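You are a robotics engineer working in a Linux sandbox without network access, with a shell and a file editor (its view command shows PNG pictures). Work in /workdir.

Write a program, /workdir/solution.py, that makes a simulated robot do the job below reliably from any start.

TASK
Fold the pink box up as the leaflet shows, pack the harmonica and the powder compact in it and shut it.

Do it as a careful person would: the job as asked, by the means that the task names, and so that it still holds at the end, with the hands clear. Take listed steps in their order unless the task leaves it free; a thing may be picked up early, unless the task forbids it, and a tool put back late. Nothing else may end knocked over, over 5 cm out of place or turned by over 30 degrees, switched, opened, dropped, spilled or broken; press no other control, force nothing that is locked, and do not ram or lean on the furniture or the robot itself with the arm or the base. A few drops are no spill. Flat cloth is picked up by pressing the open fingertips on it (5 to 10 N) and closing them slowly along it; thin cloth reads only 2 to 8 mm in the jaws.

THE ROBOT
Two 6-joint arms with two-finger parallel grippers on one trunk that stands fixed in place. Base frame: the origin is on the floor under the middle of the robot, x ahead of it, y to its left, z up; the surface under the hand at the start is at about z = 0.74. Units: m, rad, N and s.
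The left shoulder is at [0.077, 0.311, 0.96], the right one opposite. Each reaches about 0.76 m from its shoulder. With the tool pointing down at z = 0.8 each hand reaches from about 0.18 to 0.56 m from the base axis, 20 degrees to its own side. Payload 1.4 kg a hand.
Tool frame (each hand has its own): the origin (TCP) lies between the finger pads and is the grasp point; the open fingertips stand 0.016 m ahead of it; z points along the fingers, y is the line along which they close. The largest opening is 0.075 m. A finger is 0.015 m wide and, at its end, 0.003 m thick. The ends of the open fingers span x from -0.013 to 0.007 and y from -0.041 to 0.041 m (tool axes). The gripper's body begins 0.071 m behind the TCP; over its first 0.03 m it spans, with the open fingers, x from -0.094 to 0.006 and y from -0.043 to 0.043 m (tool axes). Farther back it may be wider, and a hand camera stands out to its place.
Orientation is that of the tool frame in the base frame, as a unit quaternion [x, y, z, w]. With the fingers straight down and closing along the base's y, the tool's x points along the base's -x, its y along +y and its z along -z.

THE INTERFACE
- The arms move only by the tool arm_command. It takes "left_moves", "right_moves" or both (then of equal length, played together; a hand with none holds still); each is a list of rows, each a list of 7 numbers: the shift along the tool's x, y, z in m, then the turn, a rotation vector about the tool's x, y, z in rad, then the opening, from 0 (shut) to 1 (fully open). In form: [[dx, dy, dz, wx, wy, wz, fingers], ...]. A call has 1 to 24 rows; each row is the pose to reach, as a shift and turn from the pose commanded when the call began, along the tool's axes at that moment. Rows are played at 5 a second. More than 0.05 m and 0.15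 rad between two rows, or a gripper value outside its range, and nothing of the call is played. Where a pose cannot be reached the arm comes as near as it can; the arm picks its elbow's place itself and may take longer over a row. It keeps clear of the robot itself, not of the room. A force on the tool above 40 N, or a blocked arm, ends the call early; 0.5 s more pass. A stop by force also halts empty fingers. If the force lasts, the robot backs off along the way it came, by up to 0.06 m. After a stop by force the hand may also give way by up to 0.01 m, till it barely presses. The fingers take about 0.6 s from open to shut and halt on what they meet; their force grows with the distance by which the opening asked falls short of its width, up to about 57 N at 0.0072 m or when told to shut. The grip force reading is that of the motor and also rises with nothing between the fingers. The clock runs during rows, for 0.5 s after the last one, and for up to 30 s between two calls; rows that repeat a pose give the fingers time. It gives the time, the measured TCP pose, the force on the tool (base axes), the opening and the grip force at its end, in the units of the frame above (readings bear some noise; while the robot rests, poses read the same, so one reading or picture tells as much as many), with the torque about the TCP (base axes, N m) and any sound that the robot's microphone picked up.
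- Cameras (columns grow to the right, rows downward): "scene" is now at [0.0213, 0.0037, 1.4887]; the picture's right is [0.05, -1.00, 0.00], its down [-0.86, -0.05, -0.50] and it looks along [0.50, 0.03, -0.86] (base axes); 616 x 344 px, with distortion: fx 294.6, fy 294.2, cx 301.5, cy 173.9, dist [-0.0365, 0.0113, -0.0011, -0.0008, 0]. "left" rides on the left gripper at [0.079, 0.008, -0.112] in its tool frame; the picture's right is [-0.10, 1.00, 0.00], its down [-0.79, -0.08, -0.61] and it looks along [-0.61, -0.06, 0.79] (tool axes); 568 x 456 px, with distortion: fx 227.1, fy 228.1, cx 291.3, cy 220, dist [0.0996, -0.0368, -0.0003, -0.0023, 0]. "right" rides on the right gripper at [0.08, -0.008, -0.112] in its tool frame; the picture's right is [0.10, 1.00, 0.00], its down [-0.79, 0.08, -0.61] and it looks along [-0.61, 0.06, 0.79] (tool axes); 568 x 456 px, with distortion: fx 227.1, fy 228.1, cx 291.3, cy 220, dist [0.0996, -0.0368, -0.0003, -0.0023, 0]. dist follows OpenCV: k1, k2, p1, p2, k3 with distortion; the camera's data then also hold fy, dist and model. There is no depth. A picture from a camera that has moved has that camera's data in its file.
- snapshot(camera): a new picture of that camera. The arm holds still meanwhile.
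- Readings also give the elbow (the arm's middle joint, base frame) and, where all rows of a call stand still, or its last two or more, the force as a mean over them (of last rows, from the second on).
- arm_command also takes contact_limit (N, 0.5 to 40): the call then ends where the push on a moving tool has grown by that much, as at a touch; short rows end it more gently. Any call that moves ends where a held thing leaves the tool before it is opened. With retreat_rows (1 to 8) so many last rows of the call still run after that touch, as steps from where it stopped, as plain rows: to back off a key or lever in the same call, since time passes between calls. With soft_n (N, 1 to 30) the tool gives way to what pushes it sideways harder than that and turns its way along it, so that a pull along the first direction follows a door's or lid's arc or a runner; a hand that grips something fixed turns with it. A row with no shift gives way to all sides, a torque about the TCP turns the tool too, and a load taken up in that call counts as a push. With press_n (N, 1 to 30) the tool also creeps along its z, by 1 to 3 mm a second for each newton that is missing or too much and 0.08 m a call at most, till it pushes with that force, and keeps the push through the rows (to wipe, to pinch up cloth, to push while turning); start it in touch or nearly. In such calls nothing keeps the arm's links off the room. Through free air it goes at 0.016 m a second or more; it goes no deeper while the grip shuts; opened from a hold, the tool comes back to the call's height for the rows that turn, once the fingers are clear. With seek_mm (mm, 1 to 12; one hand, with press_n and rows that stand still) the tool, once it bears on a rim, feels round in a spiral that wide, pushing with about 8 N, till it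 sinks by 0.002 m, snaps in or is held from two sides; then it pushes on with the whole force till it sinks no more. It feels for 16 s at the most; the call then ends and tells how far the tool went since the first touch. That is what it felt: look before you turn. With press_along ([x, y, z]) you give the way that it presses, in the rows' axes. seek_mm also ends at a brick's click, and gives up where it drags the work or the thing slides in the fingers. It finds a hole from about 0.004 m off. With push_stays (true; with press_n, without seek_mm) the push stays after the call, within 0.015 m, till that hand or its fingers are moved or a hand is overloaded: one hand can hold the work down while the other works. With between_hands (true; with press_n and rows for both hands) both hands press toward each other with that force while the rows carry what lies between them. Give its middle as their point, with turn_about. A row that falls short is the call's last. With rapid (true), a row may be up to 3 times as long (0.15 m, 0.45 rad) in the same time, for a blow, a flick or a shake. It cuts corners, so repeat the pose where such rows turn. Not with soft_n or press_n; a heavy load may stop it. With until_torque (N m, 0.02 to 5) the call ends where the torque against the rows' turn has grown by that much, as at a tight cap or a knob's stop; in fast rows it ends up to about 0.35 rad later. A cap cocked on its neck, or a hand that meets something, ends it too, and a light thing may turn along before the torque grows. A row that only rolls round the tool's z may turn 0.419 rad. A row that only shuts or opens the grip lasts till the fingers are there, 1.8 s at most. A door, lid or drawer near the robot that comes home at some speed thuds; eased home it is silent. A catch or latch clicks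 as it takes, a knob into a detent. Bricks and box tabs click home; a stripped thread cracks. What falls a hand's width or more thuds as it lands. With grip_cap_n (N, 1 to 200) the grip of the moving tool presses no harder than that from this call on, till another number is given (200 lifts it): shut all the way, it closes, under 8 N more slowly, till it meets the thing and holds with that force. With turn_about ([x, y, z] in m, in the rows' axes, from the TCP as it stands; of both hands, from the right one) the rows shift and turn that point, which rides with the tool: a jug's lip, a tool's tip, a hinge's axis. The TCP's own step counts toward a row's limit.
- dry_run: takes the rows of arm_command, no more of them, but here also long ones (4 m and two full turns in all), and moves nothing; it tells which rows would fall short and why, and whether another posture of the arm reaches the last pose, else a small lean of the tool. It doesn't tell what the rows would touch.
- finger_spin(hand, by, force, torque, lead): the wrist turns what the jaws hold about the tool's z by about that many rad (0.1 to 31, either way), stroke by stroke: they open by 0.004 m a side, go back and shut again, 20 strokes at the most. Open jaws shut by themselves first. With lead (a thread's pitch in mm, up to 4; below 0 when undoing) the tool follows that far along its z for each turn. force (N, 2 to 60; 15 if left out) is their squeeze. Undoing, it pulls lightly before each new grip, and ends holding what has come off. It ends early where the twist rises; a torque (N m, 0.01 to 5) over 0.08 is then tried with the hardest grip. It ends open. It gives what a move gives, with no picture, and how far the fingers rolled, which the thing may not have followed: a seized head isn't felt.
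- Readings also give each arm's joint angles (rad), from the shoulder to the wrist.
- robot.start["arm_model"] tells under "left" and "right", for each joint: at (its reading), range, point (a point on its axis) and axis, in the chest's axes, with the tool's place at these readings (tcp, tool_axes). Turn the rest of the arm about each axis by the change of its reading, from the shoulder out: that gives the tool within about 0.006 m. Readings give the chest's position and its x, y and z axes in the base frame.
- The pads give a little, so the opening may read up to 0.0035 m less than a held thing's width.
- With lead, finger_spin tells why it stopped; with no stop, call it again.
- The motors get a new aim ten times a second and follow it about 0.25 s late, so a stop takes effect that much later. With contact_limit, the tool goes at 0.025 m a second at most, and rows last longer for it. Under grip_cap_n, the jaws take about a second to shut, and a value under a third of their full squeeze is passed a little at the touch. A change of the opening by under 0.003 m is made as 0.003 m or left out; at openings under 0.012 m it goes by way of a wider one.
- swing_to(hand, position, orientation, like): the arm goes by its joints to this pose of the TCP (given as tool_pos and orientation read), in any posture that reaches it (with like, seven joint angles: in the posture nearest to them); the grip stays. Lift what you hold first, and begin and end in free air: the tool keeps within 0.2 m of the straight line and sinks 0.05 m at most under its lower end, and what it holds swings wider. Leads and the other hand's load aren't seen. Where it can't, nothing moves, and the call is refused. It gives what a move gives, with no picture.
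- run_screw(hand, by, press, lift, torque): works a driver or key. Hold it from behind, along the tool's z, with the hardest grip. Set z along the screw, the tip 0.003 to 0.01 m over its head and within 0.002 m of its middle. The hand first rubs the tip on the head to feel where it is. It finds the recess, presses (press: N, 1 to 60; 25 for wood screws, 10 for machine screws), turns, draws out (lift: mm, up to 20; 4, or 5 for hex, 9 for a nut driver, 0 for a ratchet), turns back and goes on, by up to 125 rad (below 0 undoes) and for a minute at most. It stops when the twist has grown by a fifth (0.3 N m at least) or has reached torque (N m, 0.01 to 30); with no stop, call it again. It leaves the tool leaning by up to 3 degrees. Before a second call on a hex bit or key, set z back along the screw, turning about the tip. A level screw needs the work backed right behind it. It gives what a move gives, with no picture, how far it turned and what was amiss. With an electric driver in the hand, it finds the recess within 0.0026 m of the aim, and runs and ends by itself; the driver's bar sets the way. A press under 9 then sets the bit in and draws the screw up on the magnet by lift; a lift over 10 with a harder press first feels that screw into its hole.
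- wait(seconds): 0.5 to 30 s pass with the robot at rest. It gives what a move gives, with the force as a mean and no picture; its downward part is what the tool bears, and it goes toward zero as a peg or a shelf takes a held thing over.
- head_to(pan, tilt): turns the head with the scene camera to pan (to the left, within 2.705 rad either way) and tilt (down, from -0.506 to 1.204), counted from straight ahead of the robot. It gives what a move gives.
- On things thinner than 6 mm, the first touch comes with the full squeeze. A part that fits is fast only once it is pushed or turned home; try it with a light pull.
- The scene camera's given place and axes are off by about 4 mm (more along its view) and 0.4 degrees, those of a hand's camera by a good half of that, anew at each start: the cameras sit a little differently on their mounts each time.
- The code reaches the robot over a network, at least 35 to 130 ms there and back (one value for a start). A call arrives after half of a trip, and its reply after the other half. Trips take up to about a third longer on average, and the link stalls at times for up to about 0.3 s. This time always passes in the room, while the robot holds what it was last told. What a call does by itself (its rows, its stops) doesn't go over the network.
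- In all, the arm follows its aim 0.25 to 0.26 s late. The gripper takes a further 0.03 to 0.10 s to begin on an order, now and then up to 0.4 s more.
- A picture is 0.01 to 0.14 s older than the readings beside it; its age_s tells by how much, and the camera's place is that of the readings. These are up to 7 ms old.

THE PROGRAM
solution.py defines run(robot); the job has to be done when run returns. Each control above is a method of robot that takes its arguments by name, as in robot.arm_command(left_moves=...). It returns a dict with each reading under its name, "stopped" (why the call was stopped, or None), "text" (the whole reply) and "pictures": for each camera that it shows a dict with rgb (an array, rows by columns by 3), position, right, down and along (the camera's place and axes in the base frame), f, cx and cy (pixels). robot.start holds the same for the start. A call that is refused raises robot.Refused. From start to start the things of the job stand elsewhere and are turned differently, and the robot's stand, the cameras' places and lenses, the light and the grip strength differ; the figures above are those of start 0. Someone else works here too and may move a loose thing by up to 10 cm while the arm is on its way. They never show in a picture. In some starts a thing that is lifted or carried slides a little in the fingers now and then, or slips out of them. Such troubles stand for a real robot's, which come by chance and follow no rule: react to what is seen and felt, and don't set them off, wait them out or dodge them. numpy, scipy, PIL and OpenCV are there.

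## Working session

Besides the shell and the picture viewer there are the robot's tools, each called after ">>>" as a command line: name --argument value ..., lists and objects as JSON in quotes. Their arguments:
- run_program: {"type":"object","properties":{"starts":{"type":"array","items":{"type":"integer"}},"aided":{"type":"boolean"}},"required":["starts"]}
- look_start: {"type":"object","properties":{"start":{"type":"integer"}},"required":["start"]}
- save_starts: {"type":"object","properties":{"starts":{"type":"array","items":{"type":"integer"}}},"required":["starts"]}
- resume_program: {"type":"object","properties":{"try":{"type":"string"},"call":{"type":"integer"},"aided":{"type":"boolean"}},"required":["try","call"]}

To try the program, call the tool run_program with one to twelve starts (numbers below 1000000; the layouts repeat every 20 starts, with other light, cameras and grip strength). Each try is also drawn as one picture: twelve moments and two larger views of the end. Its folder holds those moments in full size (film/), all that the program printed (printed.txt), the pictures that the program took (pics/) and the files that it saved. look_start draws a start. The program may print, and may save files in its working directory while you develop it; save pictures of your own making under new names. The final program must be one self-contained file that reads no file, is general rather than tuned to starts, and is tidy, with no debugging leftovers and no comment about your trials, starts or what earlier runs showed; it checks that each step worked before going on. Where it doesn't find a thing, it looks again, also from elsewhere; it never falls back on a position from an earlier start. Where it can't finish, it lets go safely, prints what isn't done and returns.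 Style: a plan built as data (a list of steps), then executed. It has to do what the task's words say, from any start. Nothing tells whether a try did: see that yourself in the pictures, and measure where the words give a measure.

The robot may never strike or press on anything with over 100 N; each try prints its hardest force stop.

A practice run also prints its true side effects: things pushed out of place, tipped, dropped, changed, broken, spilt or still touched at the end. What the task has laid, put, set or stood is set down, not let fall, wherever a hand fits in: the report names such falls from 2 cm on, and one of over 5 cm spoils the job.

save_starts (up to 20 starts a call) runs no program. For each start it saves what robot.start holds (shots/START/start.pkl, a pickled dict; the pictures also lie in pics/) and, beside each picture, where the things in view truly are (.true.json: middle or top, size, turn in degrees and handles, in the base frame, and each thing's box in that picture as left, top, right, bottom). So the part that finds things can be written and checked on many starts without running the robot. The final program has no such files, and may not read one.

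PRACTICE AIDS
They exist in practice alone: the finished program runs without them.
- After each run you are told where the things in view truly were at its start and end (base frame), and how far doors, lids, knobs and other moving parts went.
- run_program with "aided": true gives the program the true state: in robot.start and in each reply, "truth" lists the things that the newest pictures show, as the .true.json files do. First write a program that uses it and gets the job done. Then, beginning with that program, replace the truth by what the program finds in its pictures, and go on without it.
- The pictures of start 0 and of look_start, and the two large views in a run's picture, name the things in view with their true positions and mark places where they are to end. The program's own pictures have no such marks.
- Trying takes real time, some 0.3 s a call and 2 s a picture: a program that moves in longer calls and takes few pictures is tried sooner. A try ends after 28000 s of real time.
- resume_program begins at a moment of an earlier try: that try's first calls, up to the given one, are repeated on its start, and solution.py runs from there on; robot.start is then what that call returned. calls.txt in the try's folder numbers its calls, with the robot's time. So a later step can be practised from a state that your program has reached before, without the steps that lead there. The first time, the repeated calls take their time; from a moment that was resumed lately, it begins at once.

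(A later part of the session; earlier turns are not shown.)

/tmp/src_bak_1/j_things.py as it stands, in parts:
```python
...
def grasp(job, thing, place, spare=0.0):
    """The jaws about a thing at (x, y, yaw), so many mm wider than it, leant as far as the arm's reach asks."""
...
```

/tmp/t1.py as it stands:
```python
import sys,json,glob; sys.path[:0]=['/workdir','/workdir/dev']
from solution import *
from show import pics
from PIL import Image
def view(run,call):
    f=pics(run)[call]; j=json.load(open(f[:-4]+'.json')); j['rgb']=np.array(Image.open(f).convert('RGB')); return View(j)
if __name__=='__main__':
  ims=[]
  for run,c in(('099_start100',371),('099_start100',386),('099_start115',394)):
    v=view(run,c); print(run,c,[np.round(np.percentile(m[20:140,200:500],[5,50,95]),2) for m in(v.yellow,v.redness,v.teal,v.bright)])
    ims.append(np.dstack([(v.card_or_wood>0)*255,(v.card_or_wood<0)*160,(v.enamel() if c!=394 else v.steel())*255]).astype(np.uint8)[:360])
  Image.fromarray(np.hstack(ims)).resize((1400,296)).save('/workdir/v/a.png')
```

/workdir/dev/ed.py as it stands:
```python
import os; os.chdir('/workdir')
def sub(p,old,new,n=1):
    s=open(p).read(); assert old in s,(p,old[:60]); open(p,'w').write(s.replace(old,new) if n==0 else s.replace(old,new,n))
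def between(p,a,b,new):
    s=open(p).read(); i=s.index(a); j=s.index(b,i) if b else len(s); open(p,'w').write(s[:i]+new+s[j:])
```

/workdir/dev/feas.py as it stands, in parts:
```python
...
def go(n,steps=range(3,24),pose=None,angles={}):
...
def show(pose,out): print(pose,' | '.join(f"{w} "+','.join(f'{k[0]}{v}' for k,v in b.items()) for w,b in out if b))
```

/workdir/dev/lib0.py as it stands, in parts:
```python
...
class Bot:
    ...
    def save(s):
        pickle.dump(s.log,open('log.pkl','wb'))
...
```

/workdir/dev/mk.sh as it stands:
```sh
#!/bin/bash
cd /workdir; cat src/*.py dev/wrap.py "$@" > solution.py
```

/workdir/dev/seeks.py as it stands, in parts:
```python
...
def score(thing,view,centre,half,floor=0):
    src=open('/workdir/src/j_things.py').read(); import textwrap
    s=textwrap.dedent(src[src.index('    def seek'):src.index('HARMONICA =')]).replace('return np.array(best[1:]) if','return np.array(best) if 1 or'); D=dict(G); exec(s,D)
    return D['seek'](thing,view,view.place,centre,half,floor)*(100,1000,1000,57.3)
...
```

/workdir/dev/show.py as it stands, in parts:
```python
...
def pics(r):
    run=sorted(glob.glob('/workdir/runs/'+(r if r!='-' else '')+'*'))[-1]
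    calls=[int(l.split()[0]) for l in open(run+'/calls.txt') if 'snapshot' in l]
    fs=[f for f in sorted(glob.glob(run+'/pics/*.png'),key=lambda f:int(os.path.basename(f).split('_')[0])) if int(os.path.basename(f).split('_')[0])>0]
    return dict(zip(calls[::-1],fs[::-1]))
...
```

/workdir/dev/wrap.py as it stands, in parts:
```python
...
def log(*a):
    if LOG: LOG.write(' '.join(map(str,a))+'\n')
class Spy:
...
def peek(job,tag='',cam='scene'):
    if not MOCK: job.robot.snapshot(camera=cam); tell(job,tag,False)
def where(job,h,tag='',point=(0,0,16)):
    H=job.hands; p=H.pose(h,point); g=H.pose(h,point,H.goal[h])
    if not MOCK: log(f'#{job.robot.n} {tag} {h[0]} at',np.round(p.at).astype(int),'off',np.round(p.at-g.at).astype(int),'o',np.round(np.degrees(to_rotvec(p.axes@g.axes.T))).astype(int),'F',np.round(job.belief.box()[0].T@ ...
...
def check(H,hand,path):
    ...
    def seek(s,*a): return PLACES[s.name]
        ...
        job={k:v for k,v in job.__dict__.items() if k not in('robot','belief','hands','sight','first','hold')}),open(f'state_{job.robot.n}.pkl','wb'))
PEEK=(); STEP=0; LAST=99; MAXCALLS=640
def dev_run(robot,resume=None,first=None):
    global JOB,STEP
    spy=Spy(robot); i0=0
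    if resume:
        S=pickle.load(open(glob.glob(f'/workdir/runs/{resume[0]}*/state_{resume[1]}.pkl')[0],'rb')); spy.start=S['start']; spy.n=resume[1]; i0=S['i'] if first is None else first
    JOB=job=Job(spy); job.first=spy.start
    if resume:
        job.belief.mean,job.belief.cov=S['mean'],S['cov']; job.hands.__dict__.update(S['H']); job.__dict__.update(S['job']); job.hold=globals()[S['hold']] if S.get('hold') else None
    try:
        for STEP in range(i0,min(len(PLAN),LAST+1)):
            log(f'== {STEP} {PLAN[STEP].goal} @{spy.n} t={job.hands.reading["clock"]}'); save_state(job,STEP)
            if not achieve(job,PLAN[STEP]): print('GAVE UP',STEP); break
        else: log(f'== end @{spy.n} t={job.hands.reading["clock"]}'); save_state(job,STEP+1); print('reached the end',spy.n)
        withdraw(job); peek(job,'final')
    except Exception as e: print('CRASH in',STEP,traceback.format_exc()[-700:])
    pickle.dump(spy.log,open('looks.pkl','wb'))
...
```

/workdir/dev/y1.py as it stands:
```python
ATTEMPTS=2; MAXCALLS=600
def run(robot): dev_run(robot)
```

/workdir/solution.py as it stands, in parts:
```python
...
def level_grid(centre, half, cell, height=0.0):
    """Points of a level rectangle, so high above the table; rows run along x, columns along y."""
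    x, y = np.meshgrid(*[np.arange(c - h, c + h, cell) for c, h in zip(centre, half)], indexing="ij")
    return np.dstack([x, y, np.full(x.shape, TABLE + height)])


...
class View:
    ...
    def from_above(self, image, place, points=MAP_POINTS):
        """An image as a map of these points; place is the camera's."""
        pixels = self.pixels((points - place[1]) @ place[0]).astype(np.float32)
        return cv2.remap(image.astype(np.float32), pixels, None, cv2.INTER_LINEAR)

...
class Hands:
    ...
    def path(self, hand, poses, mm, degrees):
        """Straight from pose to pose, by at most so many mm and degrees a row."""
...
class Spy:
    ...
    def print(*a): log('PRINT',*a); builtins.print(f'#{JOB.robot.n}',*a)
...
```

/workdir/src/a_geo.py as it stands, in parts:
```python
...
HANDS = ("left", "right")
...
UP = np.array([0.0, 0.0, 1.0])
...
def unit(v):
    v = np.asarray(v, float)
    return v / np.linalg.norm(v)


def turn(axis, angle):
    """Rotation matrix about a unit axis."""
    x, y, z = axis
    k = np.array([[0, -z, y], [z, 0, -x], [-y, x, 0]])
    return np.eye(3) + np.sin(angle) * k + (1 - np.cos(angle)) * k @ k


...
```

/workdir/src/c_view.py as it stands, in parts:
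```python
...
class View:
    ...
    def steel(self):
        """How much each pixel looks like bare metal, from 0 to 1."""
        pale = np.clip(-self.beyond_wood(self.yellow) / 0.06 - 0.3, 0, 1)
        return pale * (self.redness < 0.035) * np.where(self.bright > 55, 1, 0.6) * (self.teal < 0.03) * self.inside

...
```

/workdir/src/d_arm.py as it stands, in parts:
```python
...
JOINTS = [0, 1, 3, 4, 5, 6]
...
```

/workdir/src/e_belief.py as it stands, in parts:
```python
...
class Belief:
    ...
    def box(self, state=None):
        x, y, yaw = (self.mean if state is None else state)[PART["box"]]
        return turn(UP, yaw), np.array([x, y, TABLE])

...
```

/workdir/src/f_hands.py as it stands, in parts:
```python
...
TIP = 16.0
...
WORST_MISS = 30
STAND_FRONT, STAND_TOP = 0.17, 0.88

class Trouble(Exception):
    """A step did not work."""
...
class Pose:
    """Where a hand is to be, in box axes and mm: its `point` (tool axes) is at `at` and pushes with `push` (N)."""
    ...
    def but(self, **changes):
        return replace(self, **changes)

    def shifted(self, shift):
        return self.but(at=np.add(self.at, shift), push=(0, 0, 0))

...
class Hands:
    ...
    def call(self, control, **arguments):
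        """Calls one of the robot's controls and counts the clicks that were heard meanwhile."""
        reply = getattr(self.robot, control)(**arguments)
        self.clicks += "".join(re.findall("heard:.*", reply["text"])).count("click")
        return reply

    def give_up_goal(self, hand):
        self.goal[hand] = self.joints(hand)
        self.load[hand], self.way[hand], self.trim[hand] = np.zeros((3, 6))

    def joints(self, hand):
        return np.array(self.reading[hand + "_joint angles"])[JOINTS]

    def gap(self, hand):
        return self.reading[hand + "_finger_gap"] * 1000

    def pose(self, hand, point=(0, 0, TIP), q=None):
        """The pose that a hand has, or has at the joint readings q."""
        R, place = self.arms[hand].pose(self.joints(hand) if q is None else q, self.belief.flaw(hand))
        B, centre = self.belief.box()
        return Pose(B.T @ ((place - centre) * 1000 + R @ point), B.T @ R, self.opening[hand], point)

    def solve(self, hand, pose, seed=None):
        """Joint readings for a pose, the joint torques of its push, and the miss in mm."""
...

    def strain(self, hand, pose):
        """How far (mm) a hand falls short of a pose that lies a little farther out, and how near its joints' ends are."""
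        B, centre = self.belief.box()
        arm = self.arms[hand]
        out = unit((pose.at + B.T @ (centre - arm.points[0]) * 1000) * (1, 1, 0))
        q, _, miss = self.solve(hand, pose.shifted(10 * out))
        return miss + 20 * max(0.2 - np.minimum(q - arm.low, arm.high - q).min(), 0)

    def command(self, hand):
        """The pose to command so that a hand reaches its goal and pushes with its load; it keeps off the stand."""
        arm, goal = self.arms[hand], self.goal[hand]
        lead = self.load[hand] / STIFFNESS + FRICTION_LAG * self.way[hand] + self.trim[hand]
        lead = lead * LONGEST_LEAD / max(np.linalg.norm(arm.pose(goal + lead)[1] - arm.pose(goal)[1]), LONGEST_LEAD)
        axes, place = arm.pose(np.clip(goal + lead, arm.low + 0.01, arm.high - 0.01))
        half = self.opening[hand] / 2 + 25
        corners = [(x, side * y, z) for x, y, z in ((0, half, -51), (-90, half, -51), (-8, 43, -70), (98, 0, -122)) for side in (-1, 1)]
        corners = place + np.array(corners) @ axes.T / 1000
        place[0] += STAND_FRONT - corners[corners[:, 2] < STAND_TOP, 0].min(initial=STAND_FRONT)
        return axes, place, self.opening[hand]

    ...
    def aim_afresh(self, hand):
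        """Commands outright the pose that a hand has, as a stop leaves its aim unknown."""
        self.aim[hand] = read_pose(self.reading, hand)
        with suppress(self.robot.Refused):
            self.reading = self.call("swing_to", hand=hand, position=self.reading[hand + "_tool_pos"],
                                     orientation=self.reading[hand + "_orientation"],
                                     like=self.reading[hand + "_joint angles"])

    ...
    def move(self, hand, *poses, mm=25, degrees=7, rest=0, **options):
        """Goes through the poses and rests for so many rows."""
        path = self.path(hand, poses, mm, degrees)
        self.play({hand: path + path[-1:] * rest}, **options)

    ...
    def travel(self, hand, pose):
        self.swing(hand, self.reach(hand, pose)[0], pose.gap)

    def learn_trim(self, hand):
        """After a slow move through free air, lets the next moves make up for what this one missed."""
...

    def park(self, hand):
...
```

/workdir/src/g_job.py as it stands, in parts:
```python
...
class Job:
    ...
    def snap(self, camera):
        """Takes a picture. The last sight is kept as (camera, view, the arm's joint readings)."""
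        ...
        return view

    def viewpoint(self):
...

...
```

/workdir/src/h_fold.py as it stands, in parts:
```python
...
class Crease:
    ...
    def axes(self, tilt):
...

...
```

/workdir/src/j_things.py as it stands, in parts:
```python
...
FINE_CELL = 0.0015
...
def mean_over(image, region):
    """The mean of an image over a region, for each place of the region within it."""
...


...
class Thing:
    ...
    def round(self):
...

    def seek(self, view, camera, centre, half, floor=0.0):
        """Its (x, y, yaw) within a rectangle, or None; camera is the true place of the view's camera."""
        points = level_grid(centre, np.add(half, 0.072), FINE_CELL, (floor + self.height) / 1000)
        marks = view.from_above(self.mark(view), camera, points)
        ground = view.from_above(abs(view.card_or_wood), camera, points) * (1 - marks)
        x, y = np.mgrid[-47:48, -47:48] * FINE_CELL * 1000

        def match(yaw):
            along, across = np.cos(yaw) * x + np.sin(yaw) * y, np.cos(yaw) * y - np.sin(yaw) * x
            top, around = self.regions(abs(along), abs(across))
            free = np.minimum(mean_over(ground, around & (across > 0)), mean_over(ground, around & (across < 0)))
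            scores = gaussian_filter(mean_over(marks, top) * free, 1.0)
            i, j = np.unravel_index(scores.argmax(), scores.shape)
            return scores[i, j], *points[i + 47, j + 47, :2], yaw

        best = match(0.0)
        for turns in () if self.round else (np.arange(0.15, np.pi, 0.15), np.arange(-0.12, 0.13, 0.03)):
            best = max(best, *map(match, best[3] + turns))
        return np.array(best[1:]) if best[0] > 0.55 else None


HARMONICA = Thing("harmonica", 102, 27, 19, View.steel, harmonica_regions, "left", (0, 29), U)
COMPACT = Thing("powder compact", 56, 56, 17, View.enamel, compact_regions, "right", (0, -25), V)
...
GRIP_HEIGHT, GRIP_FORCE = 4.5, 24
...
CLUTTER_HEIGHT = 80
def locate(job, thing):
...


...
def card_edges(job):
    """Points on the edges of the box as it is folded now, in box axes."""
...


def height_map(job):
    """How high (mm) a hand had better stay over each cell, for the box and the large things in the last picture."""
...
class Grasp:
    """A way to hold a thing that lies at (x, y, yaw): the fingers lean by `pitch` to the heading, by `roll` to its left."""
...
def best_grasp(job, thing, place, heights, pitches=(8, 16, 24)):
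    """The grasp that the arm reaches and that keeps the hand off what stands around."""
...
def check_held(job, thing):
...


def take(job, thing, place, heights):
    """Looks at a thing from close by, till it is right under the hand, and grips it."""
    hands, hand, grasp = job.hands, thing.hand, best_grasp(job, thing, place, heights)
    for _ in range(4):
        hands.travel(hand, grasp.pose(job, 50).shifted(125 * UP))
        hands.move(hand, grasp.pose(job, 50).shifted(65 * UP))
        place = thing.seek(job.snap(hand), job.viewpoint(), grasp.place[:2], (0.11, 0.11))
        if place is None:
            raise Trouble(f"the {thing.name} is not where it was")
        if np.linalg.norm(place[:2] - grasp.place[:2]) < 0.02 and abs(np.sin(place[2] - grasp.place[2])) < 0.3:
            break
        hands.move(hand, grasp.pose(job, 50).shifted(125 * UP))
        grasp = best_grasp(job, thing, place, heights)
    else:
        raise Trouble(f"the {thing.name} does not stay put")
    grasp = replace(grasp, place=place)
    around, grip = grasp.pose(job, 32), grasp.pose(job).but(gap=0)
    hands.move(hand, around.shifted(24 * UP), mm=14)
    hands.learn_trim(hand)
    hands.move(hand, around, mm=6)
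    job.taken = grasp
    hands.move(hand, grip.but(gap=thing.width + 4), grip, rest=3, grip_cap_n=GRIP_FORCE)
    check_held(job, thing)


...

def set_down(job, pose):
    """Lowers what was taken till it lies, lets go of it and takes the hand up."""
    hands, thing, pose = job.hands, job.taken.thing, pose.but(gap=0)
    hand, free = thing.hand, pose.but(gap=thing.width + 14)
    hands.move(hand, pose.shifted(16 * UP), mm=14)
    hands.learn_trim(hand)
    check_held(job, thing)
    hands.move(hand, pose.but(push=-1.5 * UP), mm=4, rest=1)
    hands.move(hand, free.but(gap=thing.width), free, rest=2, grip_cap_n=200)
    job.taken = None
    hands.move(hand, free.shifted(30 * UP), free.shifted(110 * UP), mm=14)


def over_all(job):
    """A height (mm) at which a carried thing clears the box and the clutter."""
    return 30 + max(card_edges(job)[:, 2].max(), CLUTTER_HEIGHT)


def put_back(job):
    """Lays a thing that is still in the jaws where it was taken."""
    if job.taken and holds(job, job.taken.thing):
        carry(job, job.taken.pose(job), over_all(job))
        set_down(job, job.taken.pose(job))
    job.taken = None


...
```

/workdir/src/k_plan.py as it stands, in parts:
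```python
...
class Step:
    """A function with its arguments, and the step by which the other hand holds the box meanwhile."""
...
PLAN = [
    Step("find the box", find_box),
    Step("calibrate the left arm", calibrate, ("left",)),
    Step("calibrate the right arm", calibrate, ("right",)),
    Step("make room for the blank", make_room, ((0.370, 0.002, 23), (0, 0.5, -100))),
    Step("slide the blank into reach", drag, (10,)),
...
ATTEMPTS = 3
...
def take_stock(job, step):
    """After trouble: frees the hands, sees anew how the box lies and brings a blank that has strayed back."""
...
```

```bash
cd /workdir; cat > dev/x1.py <<'E'
LAST=22; ATTEMPTS=1
def probe(job):
    H,hand,thing=job.hands,'right',COMPACT
    place=locate(job,thing); grasp=Grasp(thing,place,turn(UP,np.radians(20))[:,0],24)
    def st(t): log(t,'q',np.round(H.joints(hand)*100),'goal',np.round(H.goal[hand]*100),'t',H.reading['clock'],H.reading['text'][:0]); where(job,hand,t)
    def lk():
        v=job.snap(hand); log('   snapq',np.round(np.array(job.robot.last[hand+'_joint angles'])[JOINTS]*100) if hand+'_joint angles' in job.robot.last else None,job.robot.last['pictures'][hand].get('age_s')); thing.seek(v,job.viewpoint(),place[:2],(0.11,0.11))
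    for back in (0,35):
        H.travel(hand,grasp.pose(job,50).shifted(125*UP-back*U)); st('top')
        H.move(hand,grasp.pose(job,50).shifted(65*UP)); st('hover'); lk()
        H.reading=H.call('wait',seconds=1); st('waited'); lk()
        H.move(hand,grasp.pose(job,50).shifted(125*UP-back*U)); st('up')
        H.park(hand)
PLAN[22]=Step('probe',probe)
def run(robot): dev_run(robot,('100_start100',389))
E
dev/mk.sh dev/x1.py
```

```text
(no output)
```

>>> resume_program --try "100_start100" --call 389 --aided true

```text
start 100: the program ran to its end; ended at 692 s after 16 calls; force stops 1, the hardest at 40 N; side effects: none; picture: runs/101_start100/film.png
truly, at the start (base frame, m): pink box middle [0.389, -0.023, 0.741], turned 36.0 degrees; harmonica middle [0.61, 0.224, 0.749], turned -73.0 degrees; pink box inside top [0.388, -0.022, 0.743], turned 36.0 degrees; powder compact middle [0.628, -0.155, 0.748], turned -79.0 degrees; cedar ring middle [0.385, 0.505, 0.79], turned -81.0 degrees; folded orange t-shirt middle [0.386, 0.51, 0.771], turned -89.0 degrees; pink box left front ear middle [0.36, -0.171, 0.741], turned to -0.0 degrees (shut 90.0, open 0.0); folded red t-shirt middle [0.385, 0.502, 0.75], turned -91.0 degrees; pink box left side middle [0.299, -0.089, 0.741], turned to 0.0 degrees (shut 90.0, open 0.0); pink box front wall middle [0.452, -0.109, 0.741], turned to -0.0 degrees (shut 90.0, open 0.0); pink box wall top middle [0.471, -0.135, 0.741], turned to -0.0 degrees (shut 90.0, open 0.0); pink box inner wall middle [0.49, -0.162, 0.741], turned to -0.0 degrees (shut 90.0, open 0.0); pink box left back ear middle [0.239, -0.006, 0.741], turned to 0.0 degrees (shut 90.0, open 0.0); pink box right front ear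 middle [0.539, -0.04, 0.741], turned to -0.0 degrees (shut 90.0, open 0.0); cedar block middle [0.345, -0.435, 0.779], turned -73.0 degrees; folded grey shorts middle [0.386, -0.432, 0.763], turned -89.0 degrees
truly, at the end (base frame, m): pink box middle [0.366, -0.077, 0.741], turned -5.0 degrees; harmonica middle [0.363, -0.049, 0.752], turned -5.0 degrees; pink box inside top [0.366, -0.076, 0.743], turned -5.0 degrees; powder compact middle [0.628, -0.155, 0.748], turned -79.0 degrees; cedar block middle [0.345, -0.435, 0.779], turned -73.0 degrees; brush middle [0.42, -0.435, 0.784], turned -88.0 degrees; folded grey shorts middle [0.386, -0.432, 0.763], turned -89.0 degrees; pink box lid flap middle [0.388, 0.193, 0.82], turned to 75.4 degrees (shut 90.0, open 0.0); cedar ring middle [0.385, 0.505, 0.79], turned -81.0 degrees; folded black shorts middle [0.373, -0.442, 0.747], turned -91.0 degrees; folded orange t-shirt middle [0.386, 0.51, 0.771], turned -89.0 degrees; pink box wall top middle [0.36, -0.151, 0.801], turned to 89.3 degrees (shut 90.0, open 0.0); folded red t-shirt middle [0.385, 0.502, 0.75], turned -91.0 degrees; pink box front wall middle [0.36, -0.154, 0.771], turned to 89.5 degrees (shut 90.0, open 0.0); pink box left lid wing middle [0.306, 0.128, 0.799], turned to 91.3 degrees (shut 90.0, open 0.0); pink box inner wall middle [0.361, -0.147, 0.771], turned to 90.0 degrees (shut 90.0, open 0.0)
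truly, parts that move: pink box left front ear turns from 90 (shut) to 0 (open) degrees: -0 at the start, -33.4 to 162.3 on the way, 89.6 at the end; pink box left side turns from 90 (shut) to 0 (open) degrees: 0 at the start, 0 to 150.8 on the way, 89.3 at the end; pink box front wall turns from 90 (shut) to 0 (open) degrees: -0 at the start, -1.4 to 90.7 on the way, 89.5 at the end; pink box wall top turns from 90 (shut) to 0 (open) degrees: -0 at the start, -0.4 to 91.5 on the way, 89.3 at the end; pink box inner wall turns from 90 (shut) to 0 (open) degrees: -0 at the start, -0 to 106.6 on the way, 90 at the end; pink box left back ear turns from 90 (shut) to 0 (open) degrees: 0 at the start, -33.6 to 172.1 on the way, 90.6 at the end; pink box right front ear turns from 90 (shut) to 0 (open) degrees: -0 at the start, -34.5 to 156.8 on the way, 89.6 at the end; pink box right lid wing turns from 90 (shut) to 0 (open) degrees: 0 at the start, 0 to 172 on the way, 97.9 at the end
#404 reached the end 404
```

```bash
cd /workdir; cut -c1-130 runs/101_start100/log.txt
```

```text
== 22 probe @389 t=670.3
    seek [ 631.5 -155.     0. ]
top q [ 25. 120.  36. 112. 153.  -9.] goal [ 26. 127.  22. 120. 153.  -9.] t 674.5 
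#391 top r at [268 -54 133] off [3 0 5] o [ 1 -1  0] F [-6 -2  1] gap 74.7 g0
#392 probe:8 r at [261 -55  53] off [ -6  -2 -16] o [0 2 0] F [12  4 -1] gap 74.7 g0
hover q [ 26. 119.  67.  87. 153.  -9.] goal [ 26. 117.  66.  87. 153.  -9.] t 675.8 
#392 hover r at [259 -56  53] off [ -6  -2 -16] o [0 2 0] F [12  4 -1] gap 74.7 g0
   snapq None 0.033
    seek None
waited q [ 26. 119.  68.  87. 153.  -9.] goal [ 26. 117.  66.  87. 153.  -9.] t 677.5 
#394 waited r at [259 -56  51] off [ -6  -2 -17] o [0 2 0] F [ 9  3 -1] gap 74.7 g0
   snapq None 0.017
    seek [ 638.5 -155.5    0. ]
#396 probe:10 r at [266 -52 136] off [-1  1  7] o [ 1 -1  0] F [-10  -3  -1] gap 74.7 g0
up q [ 26. 116.  42. 110. 153.  -9.] goal [ 26. 127.  22. 120. 153.  -9.] t 678.8 
#396 up r at [265 -53 136] off [-1  1  7] o [ 1 -1  0] F [-10  -3  -1] gap 74.7 g0
top q [ 28.  92.  91.  88. 154.  -7.] goal [ 28.  92.  90.  88. 154.  -7.] t 685.0 
#398 top r at [229 -54 128] off [-2  0 -1] o [0 0 0] F [-9 -3 -1] gap 74.7 g0
#399 probe:8 r at [266 -53  70] off [-1  0  1] o [0 0 0] F [-12  -4   0] gap 74.7 g0
hover q [ 26. 115.  70.  85. 153.  -9.] goal [ 26. 117.  66.  87. 153.  -9.] t 686.2 
#399 hover r at [265 -54  69] off [-1  0  1] o [0 0 0] F [-12  -4   0] gap 74.7 g0
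   snapq None 0.019
    seek [ 637.  -158.5    0. ]
waited q [ 26. 115.  70.  85. 153.  -9.] goal [ 26. 117.  66.  87. 153.  -9.] t 688.0 
#401 waited r at [265 -54  69] off [-1  0  1] o [0 0 0] F [-7 -2  0] gap 74.7 g0
   snapq None 0.036
    seek [ 637.  -158.5    0. ]
#403 probe:10 r at [230 -55 128] off [-3 -2 -2] o [0 0 0] F [10  4  1] gap 74.7 g0
up q [ 28.  91.  92.  88. 154.  -7.] goal [ 28.  92.  90.  88. 154.  -7.] t 689.3 
#403 up r at [228 -56 127] off [-3 -2 -2] o [0 0 0] F [10  4  1] gap 74.7 g0
== end @404 t=691.7
PRINT reached the end 404
#405 final box(366,-77,-5)
```

```bash
cd /workdir; cat > /tmp/t4.py <<'E'
from t1 import *
import textwrap,solution,os
src=open('/workdir/src/j_things.py').read()
s=textwrap.dedent(src[src.index('    def seek'):src.index('HARMONICA =')]).replace('return np.array(best[1:]) if','return np.array(best) if 1 or').replace('        i, j = np.unr','        if AVOID is not None: scores[np.linalg.norm(points[47:-47,47:-47,:2]-AVOID,axis=2)<0.05]=0\n        i, j = np.unr'); D=dict(solution.__dict__); exec(s,D)
def two(t,v,c,h):
    D['AVOID']=None; a=D['seek'](t,v,v.place,c,h); D['AVOID']=a[1:3]; b=D['seek'](t,v,v.place,c,h); return f'{a[0]*100:.0f}/{b[0]*100:.0f}'+(f'@{b[1]*1000:.0f},{b[2]*1000:.0f}' if b[0]>.3 else '')
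if __name__=='__main__':
  for c in (394,405):
    v=view('099_start115',c); D['AVOID']=None
    print(c,[np.round(D['seek'](HARMONICA,v,v.place,(.529,.229),h)*(100,1000,1000,57.3)) for h in ((.11,.11),(.02,.02))], np.round(D['seek'](HARMONICA,v,v.place,(.53,.13),(.02,.02))*(100,1000,1000,57.3)))
  for d in sorted(glob.glob('/workdir/runs/099_*')+glob.glob('/workdir/runs/098_*')[:6]):
    r=os.path.basename(d); P=pics(r); sc=[k for k in sorted(P) if 'scene' in P[k]]
    print(r,*[f'{k}: '+two(HARMONICA,view(r,k),(.45,.03),(.27,.44))+' '+two(COMPACT,view(r,k),(.45,.03),(.27,.44))+' |' for k in (sc[3],sc[-6],sc[-3])],flush=True)
E
cd /tmp; cp /workdir/dev/clean_099.py /workdir/solution.py; OMP_NUM_THREADS=2 python3 t4.py
```

```text
394 [array([ 49., 527., 229., 108.]), array([ 49., 527., 229., 108.])] [  8. 509. 151. 179.]
405 [array([ 47., 527., 229., 108.]), array([ 47., 527., 229., 108.])] [  7. 509. 151. 179.]
098_start47 33: 84/53@425,-314 90/22 | 408: 77/53@425,-314 90/22 | 426: 79/53@425,-314 84/22 |
098_start48 33: 89/47@683,124 95/20 | 366: 85/49@423,-411 95/20 | 384: 87/47@425,-411 88/19 |
098_start51 33: 92/48@692,79 86/25 | 415: 90/48@693,79 86/25 | 433: 86/48@693,79 81/25 |
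098_start54 33: 93/46@693,120 89/19 | 393: 89/46@692,120 89/18 | 411: 88/46@692,121 85/17 |
098_start55 33: 89/47@638,76 93/17 | 252: 90/47@638,76 90/17 | 261: 90/47@638,76 19/18 |
098_start57 33: 93/47@698,76 82/27 | 377: 86/47@653,76 82/26 | 395: 85/47@653,76 84/26 |
099_start100 33: 94/36@450,-347 85/27 | 377: 85/38@318,-35 85/27 | 399: 85/36@443,-345 85/27 |
099_start101 33: 92/48@693,84 83/25 | 385: 89/48@692,85 83/25 | 403: 85/48@692,84 73/25 |
099_start102 33: 92/49@365,-365 89/24 | 424: 88/50@365,-365 90/24 | 442: 85/49@365,-365 81/24 |
099_start104 33: 69/52@429,-360 90/25 | 374: 89/52@429,-360 91/24 | 392: 82/53@429,-360 80/23 |
099_start105 32: 92/47@633,165 92/23 | 396: 89/46@636,165 89/21 | 414: 85/47@633,165 85/22 |
099_start106 33: 70/47@642,85 86/25 | 407: 85/46@644,85 85/27 | 425: 82/47@644,85 81/27 |
099_start109 33: 84/51@374,-404 92/22 | 425: 89/51@374,-404 91/22 | 443: 90/51@374,-402 89/22 |
099_start110 33: 88/47@678,126 86/20 | 366: 84/47@678,126 86/19 | 384: 84/47@678,126 83/20 |
099_start112 33: 85/45@714,75 88/18 | 417: 70/48@686,79 89/12 | 435: 74/48@689,76 79/15 |
099_start115 33: 91/48@653,73 87/22 | 389: 76/48@648,75 84/21 | 400: 77/47@650,73 84/24 |
```

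```bash
cd /workdir; python3 - <<'E'
exec(open('dev/ed.py').read())
between('src/j_things.py','    def seek(','HARMONICA =','''    def seek(self, view, camera, centre, half, least=0.55):
        """Its (x, y, yaw) within a rectangle, or None if nothing scores `least`; camera is the view's true place."""
        points = level_grid(centre, np.add(half, 0.072), FINE_CELL, self.height / 1000)
        marks = view.from_above(self.mark(view), camera, points)
        ground = view.from_above(abs(view.card_or_wood), camera, points) * (1 - marks)
        x, y = np.mgrid[-47:48, -47:48] * FINE_CELL * 1000

        def match(yaw):
            along, across = np.cos(yaw) * x + np.sin(yaw) * y, np.cos(yaw) * y - np.sin(yaw) * x
            top, around = self.regions(abs(along), abs(across))
            beyond = (abs(abs(along) - self.length / 2 - 13) < 6) & (abs(across) < 10)
            sides = np.minimum(*[mean_over(ground, around & (side * across > 0)) for side in (-1, 1)])
            ends = np.maximum(*[mean_over(ground, beyond & (end * along > 0)) for end in (-1, 1)])
            scores = gaussian_filter(mean_over(marks, top) * sides * np.minimum(1.5 * ends, 1), 1.0)
            i, j = np.unravel_index(scores.argmax(), scores.shape)
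            return scores[i, j], *points[i + 47, j + 47, :2], yaw

        best = match(0.0)
        for turns in () if self.round else (np.arange(0.15, np.pi, 0.15), np.arange(-0.12, 0.13, 0.03)):
            best = max(best, *map(match, best[3] + turns))
        return np.array(best[1:]) if best[0] > least else None


''')
E
cat src/*.py > solution.py; cd /tmp;  OMP_NUM_THREADS=2 python3 t4.py
```

```text
394 [array([ 49., 527., 229., 108.]), array([ 49., 527., 229., 108.])] [  8. 509. 151. 179.]
405 [array([ 47., 527., 229., 108.]), array([ 47., 527., 229., 108.])] [  7. 509. 151. 179.]
098_start47 33: 84/53@425,-314 90/22 | 408: 77/53@425,-314 90/22 | 426: 79/53@425,-314 84/22 |
098_start48 33: 89/47@683,124 95/20 | 366: 85/49@423,-411 95/20 | 384: 87/47@425,-411 88/19 |
098_start51 33: 92/48@692,79 86/25 | 415: 90/48@693,79 86/25 | 433: 86/48@693,79 81/25 |
098_start54 33: 93/46@693,120 89/19 | 393: 89/46@692,120 89/18 | 411: 88/46@692,121 85/17 |
098_start55 33: 89/47@638,76 93/17 | 252: 90/47@638,76 90/17 | 261: 90/47@638,76 19/18 |
098_start57 33: 93/47@698,76 82/27 | 377: 86/47@653,76 82/26 | 395: 85/47@653,76 84/26 |
099_start100 33: 94/36@450,-347 85/27 | 377: 85/38@318,-35 85/27 | 399: 85/36@443,-345 85/27 |
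099_start101 33: 92/48@693,84 83/25 | 385: 89/48@692,85 83/25 | 403: 85/48@692,84 73/25 |
099_start102 33: 92/49@365,-365 89/24 | 424: 88/50@365,-365 90/24 | 442: 85/49@365,-365 81/24 |
099_start104 33: 69/52@429,-360 90/25 | 374: 89/52@429,-360 91/24 | 392: 82/53@429,-360 80/23 |
099_start105 32: 92/47@633,165 92/22 | 396: 89/46@636,165 89/19 | 414: 85/47@633,165 85/19 |
099_start106 33: 70/47@642,85 86/25 | 407: 85/46@644,85 85/27 | 425: 82/47@644,85 81/27 |
099_start109 33: 84/51@374,-404 92/22 | 425: 89/51@374,-404 91/22 | 443: 90/51@374,-402 89/22 |
099_start110 33: 88/47@678,126 86/20 | 366: 84/47@678,126 86/19 | 384: 84/47@678,126 83/20 |
099_start112 33: 85/45@714,75 88/16 | 417: 70/48@686,79 89/12 | 435: 74/48@689,76 79/12 |
099_start115 33: 91/48@653,73 87/22 | 389: 76/48@648,75 84/21 | 400: 77/47@650,73 84/24 |
```

```bash
cd /tmp; cat > t5.py <<'E'
from t1 import *
rows=[]
for r,c,cs in (('098_start47',33,((.425,-.314),(.58,.31))),('099_start101',33,((.693,.084),)),('099_start102',33,((.365,-.365),)),('099_start104',33,((.577,.249),)),('099_start106',33,((.525,.135),))):
  v=view(r,c)
  for ce in cs:
    P=level_grid(ce,(.09,.09),.001,.019)[::-1,::-1]
    rows.append(np.vstack([v.from_above(v.rgb,v.place,P),np.dstack([v.from_above(m,v.place,P)*255 for m in (v.card_or_wood>0,(v.card_or_wood<0)*.6,v.steel())])]))
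Image.fromarray(np.hstack(rows).clip(0,255).astype(np.uint8)).save('/workdir/v/a.png')
E
python3 t5.py
```

```text
Traceback (most recent call last):
  File "/tmp/t5.py", line 8, in <module>
    Image.fromarray(np.hstack(rows).clip(0,255).astype(np.uint8)).save('/workdir/v/a.png')
                    ~~~~~~~~~^^^^^^
ValueError: all the input array dimensions except for the concatenation axis must match exactly, but along dimension 0, the array at index 0 has size 362 and the array at index 1 has size 360
```

View /workdir/v/a.png

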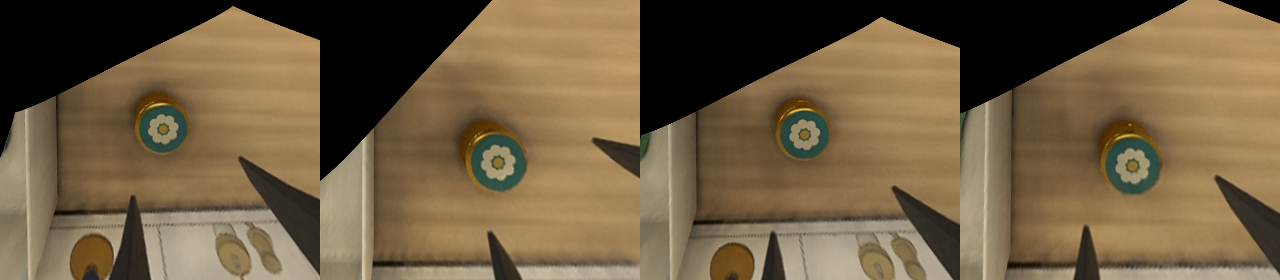

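```bash
cd /tmp; sed -i 's/\[::-1,::-1\]/[:180,:180][::-1,::-1]/' t5.py; python3 t5.py
```

```text
(no output)
```

View /workdir/v/a.png

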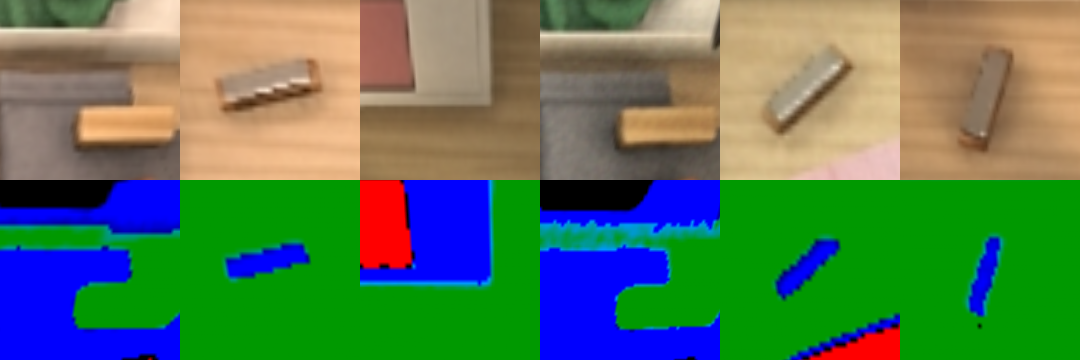

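```bash
cd /workdir; python3 - <<'E'
exec(open('dev/ed.py').read())
p='src/j_things.py'
sub(p,'''            beyond = (abs(abs(along) - self.length / 2 - 13) < 6) & (abs(across) < 10)
            sides = np.minimum(*[mean_over(ground, around & (side * across > 0)) for side in (-1, 1)])
            ends = np.maximum(*[mean_over(ground, beyond & (end * along > 0)) for end in (-1, 1)])
            scores = gaussian_filter(mean_over(marks, top) * sides * np.minimum(1.5 * ends, 1), 1.0)
''','''            free = np.minimum(mean_over(ground, around & (across > 0)), mean_over(ground, around & (across < 0)))
            scores = gaussian_filter(mean_over(marks, top) * free, 1.0)
''')
sub(p,'least=0.55):','least=0.57):')
between(p,'def take(','def set_down(','''def look_closely(job, grasp):
    """Where a hand that hovers over a grasp sees the thing: plainly and anywhere near, or partly hidden and in place."""
    thing = grasp.thing
    view, camera = job.snap(thing.hand), job.viewpoint()
    place = thing.seek(view, camera, grasp.place[:2], (0.11, 0.11))
    return thing.seek(view, camera, grasp.place[:2], (0.025, 0.025), 0.3) if place is None else place


def take(job, thing, place, heights):
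    """Looks at a thing from close by, till it is right under the hand, and grips it."""
    hands, hand, grasp = job.hands, thing.hand, best_grasp(job, thing, place, heights)
    for _ in range(4):
        above = hands.raised(hand, grasp.pose(job, 50), 125)
        hands.travel(hand, above)
        hands.move(hand, hands.raised(hand, grasp.pose(job, 50), 65), mm=14, rest=2)
        place = look_closely(job, grasp)
        if place is None:
            raise Trouble(f"the {thing.name} is not where it was")
        if np.linalg.norm(place[:2] - grasp.place[:2]) < 0.02 and abs(np.sin(place[2] - grasp.place[2])) < 0.3:
            break
        hands.move(hand, above)
        grasp = best_grasp(job, thing, place, heights)
    else:
        raise Trouble(f"the {thing.name} does not stay put")
    grasp = replace(grasp, place=place)
    around, grip = grasp.pose(job, 32), grasp.pose(job).but(gap=0)
    hands.move(hand, around.shifted(24 * UP), mm=14)
    hands.learn_trim(hand)
    hands.move(hand, around, mm=6)
    job.taken = grasp
    hands.move(hand, grip.but(gap=thing.width + 4), grip, rest=3, grip_cap_n=GRIP_FORCE)
    check_held(job, thing)


def carry(job, pose):
    """Lifts what was taken clear of the box and the clutter, and brings it over a pose."""
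    hands, thing = job.hands, job.taken.thing
    here, height = hands.pose(thing.hand, pose.point).but(gap=0), 30 + max(card_edges(job)[:, 2].max(), CLUTTER_HEIGHT)
    hands.move(thing.hand, *[hands.raised(thing.hand, here, share * (height - here.at[2])) for share in (0.2, 1)], mm=14)
    check_held(job, thing)
    hands.travel(thing.hand, hands.raised(thing.hand, pose.but(gap=0), height))
    check_held(job, thing)


''')
between(p,'def over_all(','def put_back(','')
sub(p,', over_all(job))',')',0)
sub(p,'free.shifted(30 * UP), free.shifted(110 * UP), mm=14)','free.shifted(30 * UP), hands.raised(hand, free, 110), mm=14)')
p='src/f_hands.py'
between(p,'    def strain(','    def command(','''    def outward(self, hand, pose):
        """The level direction from an arm's foot to a pose."""
        B, centre = self.belief.box()
        return unit((pose.at + B.T @ (centre - self.arms[hand].points[0]) * 1000) * (1, 1, 0))

    def strain(self, hand, pose):
        """How far (mm) a hand falls short of a pose that lies a little farther out, and how near its joints' ends are."""
        q, _, miss = self.solve(hand, pose.shifted(10 * self.outward(hand, pose)))
        return miss + 20 * max(0.2 - np.minimum(q - self.arms[hand].low, self.arms[hand].high - q).min(), 0)

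    def raised(self, hand, pose, mm):
        """A pose so much higher, drawn in toward the arm's foot as far as it takes to keep the elbow bent."""
        poses = [pose.shifted(mm * UP - slope * max(mm - 24, 0) * self.outward(hand, pose)) for slope in (0, 0.15, 0.3, 0.45)]
        return next((higher for higher in poses if self.solve(hand, higher)[0][2] > BENT_ELBOW), poses[-1])

''')
sub(p,'STAND_FRONT, STAND_TOP =','''# An elbow that is straighter than this (rad) has to swing far and fast for a small move of the hand.
BENT_ELBOW = 0.7
STAND_FRONT, STAND_TOP =''')
sub('dev/wrap.py','''    try:
        for STEP in range''','''    if FRESH:
        job.hands.reading=robot.start; job.hold=None
        for h in HANDS: job.hands.give_up_goal(h); job.hands.aim_afresh(h); job.hands.opening[h]=job.hands.gap(h)
        if callable(FRESH): FRESH(job)
    try:
        for STEP in range''')
sub('dev/wrap.py','PEEK=(); STEP=0;','FRESH=None; PEEK=(); STEP=0;')
E
cat > dev/x1.py <<'E'
LAST=23; ATTEMPTS=3
def FRESH(job): take_stock(job,PLAN[21])
def run(robot): dev_run(robot,('100_start115',368))
E
dev/mk.sh dev/y1.py; cd dev; OMP_NUM_THREADS=1 python3 -c "
from feas import *
G['MAXCALLS']=1e9
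for n in (0,19): show(n,go(n,range(16,24)))
"; cd ..; dev/mk.sh dev/x1.py
```

```text
0 21 h-49,m-38 | 22 h-106,m-102
19 21 h-44,m-34 | 22 h-99,c14,m-95
```

>>> resume_program --try "099_start115" --call 386 --aided true

```text
start 115: the program ran to its end; ended at 815 s after 71 calls; force stops 0; side effects: none; picture: runs/102_start115/film.png
truly, at the start (base frame, m): pink box middle [0.346, 0.005, 0.741], turned 11.0 degrees; harmonica middle [0.534, 0.226, 0.749], turned -171.0 degrees; pink box inside top [0.346, 0.007, 0.743], turned 11.0 degrees; powder compact middle [0.552, -0.183, 0.748], turned -84.0 degrees; brush middle [0.32, -0.485, 0.784], turned -88.0 degrees; cedar ring middle [0.285, 0.455, 0.79], turned -81.0 degrees; cedar block middle [0.245, -0.485, 0.779], turned -73.0 degrees; folded grey shorts middle [0.286, -0.482, 0.763], turned -89.0 degrees; folded orange t-shirt middle [0.286, 0.46, 0.771], turned -89.0 degrees; folded black shorts middle [0.273, -0.492, 0.747], turned -91.0 degrees; folded red t-shirt middle [0.285, 0.452, 0.75], turned -91.0 degrees; green t-shirt middle [0.52, -0.451, 0.776], its own corners (two of the hem, then the upper outer ends) [[0.441, -0.455, 0.745], [0.513, -0.447, 0.745], [0.569, -0.549, 0.745], [0.465, -0.374, 0.745]], the middle of its top edge [0.604, -0.474, 0.749], 21% lying open; white tray middle [0.517, -0.46, 0.765], turned -90.0 degrees; pink box lid flap middle [0.287, 0.303, 0.741], turned to 0.0 degrees (shut 90.0, open 0.0); blue shorts middle [0.521, 0.43, 0.775], its own corners (two of the hem, then the upper outer ends) [[0.472, 0.446, 0.745], [0.514, 0.33, 0.745], [0.555, 0.378, 0.745], [0.552, 0.423, 0.745]], the middle of its top edge [0.615, 0.459, 0.749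], 26% lying open; tub middle [0.517, 0.43, 0.777], turned -90.0 degrees
truly, at the end (base frame, m): pink box middle [0.374, -0.102, 0.741], turned -4.0 degrees; harmonica middle [0.369, -0.073, 0.752], turned 176.0 degrees; cedar ring middle [0.285, 0.455, 0.79], turned -81.0 degrees; folded orange t-shirt middle [0.286, 0.46, 0.771], turned -89.0 degrees; brush middle [0.32, -0.485, 0.784], turned -88.0 degrees; cedar block middle [0.245, -0.485, 0.779], turned -73.0 degrees; folded red t-shirt middle [0.285, 0.452, 0.75], turned -91.0 degrees; folded grey shorts middle [0.286, -0.482, 0.763], turned -89.0 degrees; pink box wall top middle [0.368, -0.176, 0.8], turned to 91.5 degrees (shut 90.0, open 0.0); folded black shorts middle [0.273, -0.492, 0.747], turned -91.0 degrees; pink box left front ear middle [0.316, -0.172, 0.771], turned to 89.6 degrees (shut 90.0, open 0.0); pink box front wall middle [0.368, -0.179, 0.771], turned to 89.5 degrees (shut 90.0, open 0.0); pink box lid flap middle [0.369, -0.167, 0.775], turned to 87.6 degrees (shut 90.0, open 0.0); pink box inner wall middle [0.369, -0.172, 0.771], turned to 87.8 degrees (shut 90.0, open 0.0); blue shorts middle [0.521, 0.43, 0.775], its own corners (two of the hem, then the upper outer ends) [[0.472, 0.446, 0.745], [0.514, 0.33, 0.745], [0.555, 0.378, 0.745], [0.552, 0.423, 0.745]], the middle of its top edge [0.615, 0.459, 0.749], 26% lying open; green t-shirt middle [0.52, -0.451, 0.776], its own corners (two of the hem, then the upper outer ends) [[0.441, -0.455, 0.745], [0.513, -0.447, 0.745], [0.569, -0.549, 0.745], [0.465, -0.374, 0.745]], the middle of its top edge [0.604, -0.474, 0.749], 21% lying open
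truly, parts that move: pink box lid flap turns from 90 (shut) to 0 (open) degrees: 0 at the start, 0 to 144 on the way, 87.6 at the end; pink box inner wall turns from 90 (shut) to 0 (open) degrees: -0 at the start, -0 to 107.4 on the way, 87.8 at the end; pink box lid turns from 90 (shut) to 0 (open) degrees: 0 at the start, -5.7 to 92.8 on the way, 92.2 at the end; pink box right lid wing turns from 90 (shut) to 0 (open) degrees: 0 at the start, 0 to 172 on the way, 98 at the end; pink box left lid wing turns from 90 (shut) to 0 (open) degrees: 0 at the start, 0 to 172 on the way, 91.4 at the end; pink box back wall turns from 90 (shut) to 0 (open) degrees: -0 at the start, -0.7 to 90.4 on the way, 87.9 at the end; pink box right back ear turns from 90 (shut) to 0 (open) degrees: 0 at the start, -33.8 to 172.1 on the way, 89.5 at the end; pink box right side turns from 90 (shut) to 0 (open) degrees: -0 at the start, -0 to 150.8 on the way, 89.8 at the end
#438 reached the end 438
```

```bash
cd /workdir; cat > dev/drop.py <<'E'
def drop(job,thing,at,heading,roll=0,pitch=None):
    place=locate(job,thing); job.check('scene'); take(job,thing,place,height_map(job)); H=job.hands
    g=replace(job.taken,roll=0); hd=turn(UP,np.radians(heading))[:,0]
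    P=Pose((*at[:2],0),g.axes(hd),0,(-2,0,TIP)); carry(job,P)
    g=replace(g,roll=roll,pitch=g.pitch if pitch is None else pitch); P=Pose(at,g.axes(hd),0,(-2,0,TIP))
    H.move(thing.hand,P.but(at=(*at[:2],max(at[2],100))),P,rest=1); H.move(thing.hand,P.but(gap=75),rest=2,grip_cap_n=200); job.taken=None
    H.move(thing.hand,P.but(gap=75,at=(*at[:2],150))); H.park(thing.hand); peek(job,'DROPPED'); builtins.print('dropped',JOB.robot.n)
def case(thing,*a,**k):
    i=21 if thing is HARMONICA else 22
    return [Step(f'drop {thing.name} {a} {k}',lambda job:drop(job,thing,*a,**k)),PLAN[i]]
E
cat > dev/x1.py <<'E'
ATTEMPTS=3; MAXCALLS=1500
PLAN[22:]=case(HARMONICA,(0,205,130),0)+case(HARMONICA,(0,105,120),20)+case(HARMONICA,(-10,-20,120),50)+case(HARMONICA,(62,20,110),-10)+case(HARMONICA,(160,120,30),0,roll=-62)
def run(robot): dev_run(robot,('100_start100',389))
E
dev/mk.sh dev/drop.py dev/x1.py
```

```text
(no output)
```

>>> resume_program --try "100_start100" --call 389 --aided true

```text
start 100: the program ran to its end; ended at 768 s after 73 calls; force stops 0; side effects: harmonica was dropped, not set down; harmonica was let fall 9 cm into its place; picture: runs/103_start100/film.png
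truly, at the start (base frame, m): pink box middle [0.389, -0.023, 0.741], turned 36.0 degrees; harmonica middle [0.61, 0.224, 0.749], turned -73.0 degrees; pink box inside top [0.388, -0.022, 0.743], turned 36.0 degrees; powder compact middle [0.628, -0.155, 0.748], turned -79.0 degrees; cedar ring middle [0.385, 0.505, 0.79], turned -81.0 degrees; folded orange t-shirt middle [0.386, 0.51, 0.771], turned -89.0 degrees; pink box left front ear middle [0.36, -0.171, 0.741], turned to -0.0 degrees (shut 90.0, open 0.0); folded red t-shirt middle [0.385, 0.502, 0.75], turned -91.0 degrees; pink box left side middle [0.299, -0.089, 0.741], turned to 0.0 degrees (shut 90.0, open 0.0); pink box front wall middle [0.452, -0.109, 0.741], turned to -0.0 degrees (shut 90.0, open 0.0); pink box wall top middle [0.471, -0.135, 0.741], turned to -0.0 degrees (shut 90.0, open 0.0); pink box inner wall middle [0.49, -0.162, 0.741], turned to -0.0 degrees (shut 90.0, open 0.0); pink box left back ear middle [0.239, -0.006, 0.741], turned to 0.0 degrees (shut 90.0, open 0.0); pink box right front ear middle [0.539, -0.04, 0.741], turned to -0.0 degrees (shut 90.0, open 0.0); cedar block middle [0.345, -0.435, 0.779], turned -73.0 degrees; folded grey shorts middle [0.386, -0.432, 0.763], turned -89.0 degrees
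truly, at the end (base frame, m): pink box middle [0.37, -0.068, 0.764], turned -4.0 degrees; harmonica middle [0.37, 0.02, 0.757], turned -5.0 degrees; pink box inside top [0.37, -0.066, 0.765], turned -4.0 degrees; powder compact middle [0.628, -0.155, 0.748], turned -79.0 degrees; cedar block middle [0.345, -0.435, 0.779], turned -73.0 degrees; brush middle [0.42, -0.435, 0.784], turned -88.0 degrees; folded grey shorts middle [0.386, -0.432, 0.763], turned -89.0 degrees; cedar ring middle [0.385, 0.505, 0.79], turned -81.0 degrees; folded black shorts middle [0.373, -0.442, 0.747], turned -91.0 degrees; folded orange t-shirt middle [0.386, 0.51, 0.771], turned -89.0 degrees; pink box lid flap middle [0.39, 0.213, 0.766], turned to 74.7 degrees (shut 90.0, open 0.0); pink box wall top middle [0.366, -0.121, 0.842], turned to 89.3 degrees (shut 90.0, open 0.0); folded red t-shirt middle [0.385, 0.502, 0.75], turned -91.0 degrees; pink box left front ear middle [0.313, -0.125, 0.814], turned to 89.6 degrees (shut 90.0, open 0.0); pink box front wall middle [0.365, -0.133, 0.815], turned to 89.5 degrees (shut 90.0, open 0.0); pink box inner wall middle [0.365, -0.126, 0.813], turned to 90.0 degrees (shut 90.0, open 0.0)
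truly, parts that move: pink box left front ear turns from 90 (shut) to 0 (open) degrees: -0 at the start, -0 to 89.6 on the way, 89.6 at the end; pink box left side turns from 90 (shut) to 0 (open) degrees: 0 at the start, 0 to 89.4 on the way, 89.4 at the end; pink box front wall turns from 90 (shut) to 0 (open) degrees: -0 at the start, -0 to 89.5 on the way, 89.5 at the end; pink box wall top turns from 90 (shut) to 0 (open) degrees: -0 at the start, -0 to 89.3 on the way, 89.3 at the end; pink box inner wall turns from 90 (shut) to 0 (open) degrees: -0 at the start, -0 to 90 on the way, 90 at the end; pink box left back ear turns from 90 (shut) to 0 (open) degrees: 0 at the start, 0 to 90.8 on the way, 90.8 at the end; pink box right front ear turns from 90 (shut) to 0 (open) degrees: -0 at the start, -0 to -0 on the way, -0 at the end; pink box lid flap turns from 90 (shut) to 0 (open) degrees: 75.4 at the start, 74.7 to 75.4 on the way, 74.7 at the end
dropped 404
dropped 438
#443 Trouble while trying to pack the harmonica: the harmonica is not to be seen
#452 Trouble while trying to pack the harmonica: the harmonica is not to be seen
#461 Trouble while trying to pack the harmonica: the harmonica is not to be seen
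#461 GAVE UP 25
```

```bash
cd /workdir; grep -E "==|DROPPED|seek|best|REJ|harm\[|STOP|heard" runs/103_start100/log.txt | cut -c1-150 | head -40; python3 dev/show.py 103_start100 404:190,60,400,220 438:190,60,400,220 440:190,60,400,220
```

```text
== 22 drop harmonica ((0, 205, 130), 0) {} @389 t=670.3
    seek [364.5 -50.  175.3]
    best_grasp (-5, 24, 21)
    seek [370.  -47.5 175.3]
#404 DROPPED box(367,-71,-5,tilt19) harm[373. 123. 752.]y-4
== 23 pack the harmonica @404 t=695.4
    seek [375.  121.   -3.4]
    best_grasp (-3, 24, 7)
    seek [380.5 122.  175.3]
#416 l(99, 134) box(368,-73,-5) err[ 6.5 -3.3 -0. ] back=18/15 w-=91/101 harm[372. -40. 835.]y2t5
#422 s(283, 305) box(368,-74,-5) err[ 3.3 -2.6 -0.3] w-=91/101 harm[368. -45. 752.]y-5
    seek [369.  -45.5 175.3]
== 24 drop harmonica ((0, 105, 120), 20) {} @423 t=724.1
    seek [370.5 -45.5 175.3]
    best_grasp (-5, 24, 21)
    seek [376.  -43.  175.3]
#438 DROPPED box(370,-68,-4,tilt17) harm[370.  20. 757.]y-5t94
== 25 pack the harmonica @438 t=749.4
    seek None
    seek None
    seek None
    seek None
    seek None
    seek None
    seek None
    seek None
    seek NoneTraceback (most recent call last):
  File "/workdir/dev/show.py", line 14, in <module>
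    a,*crop=a.split(':'); f=pics(r)[int(a)]
                            ~~~~~~~^^^^^^^^
KeyError: 440
```

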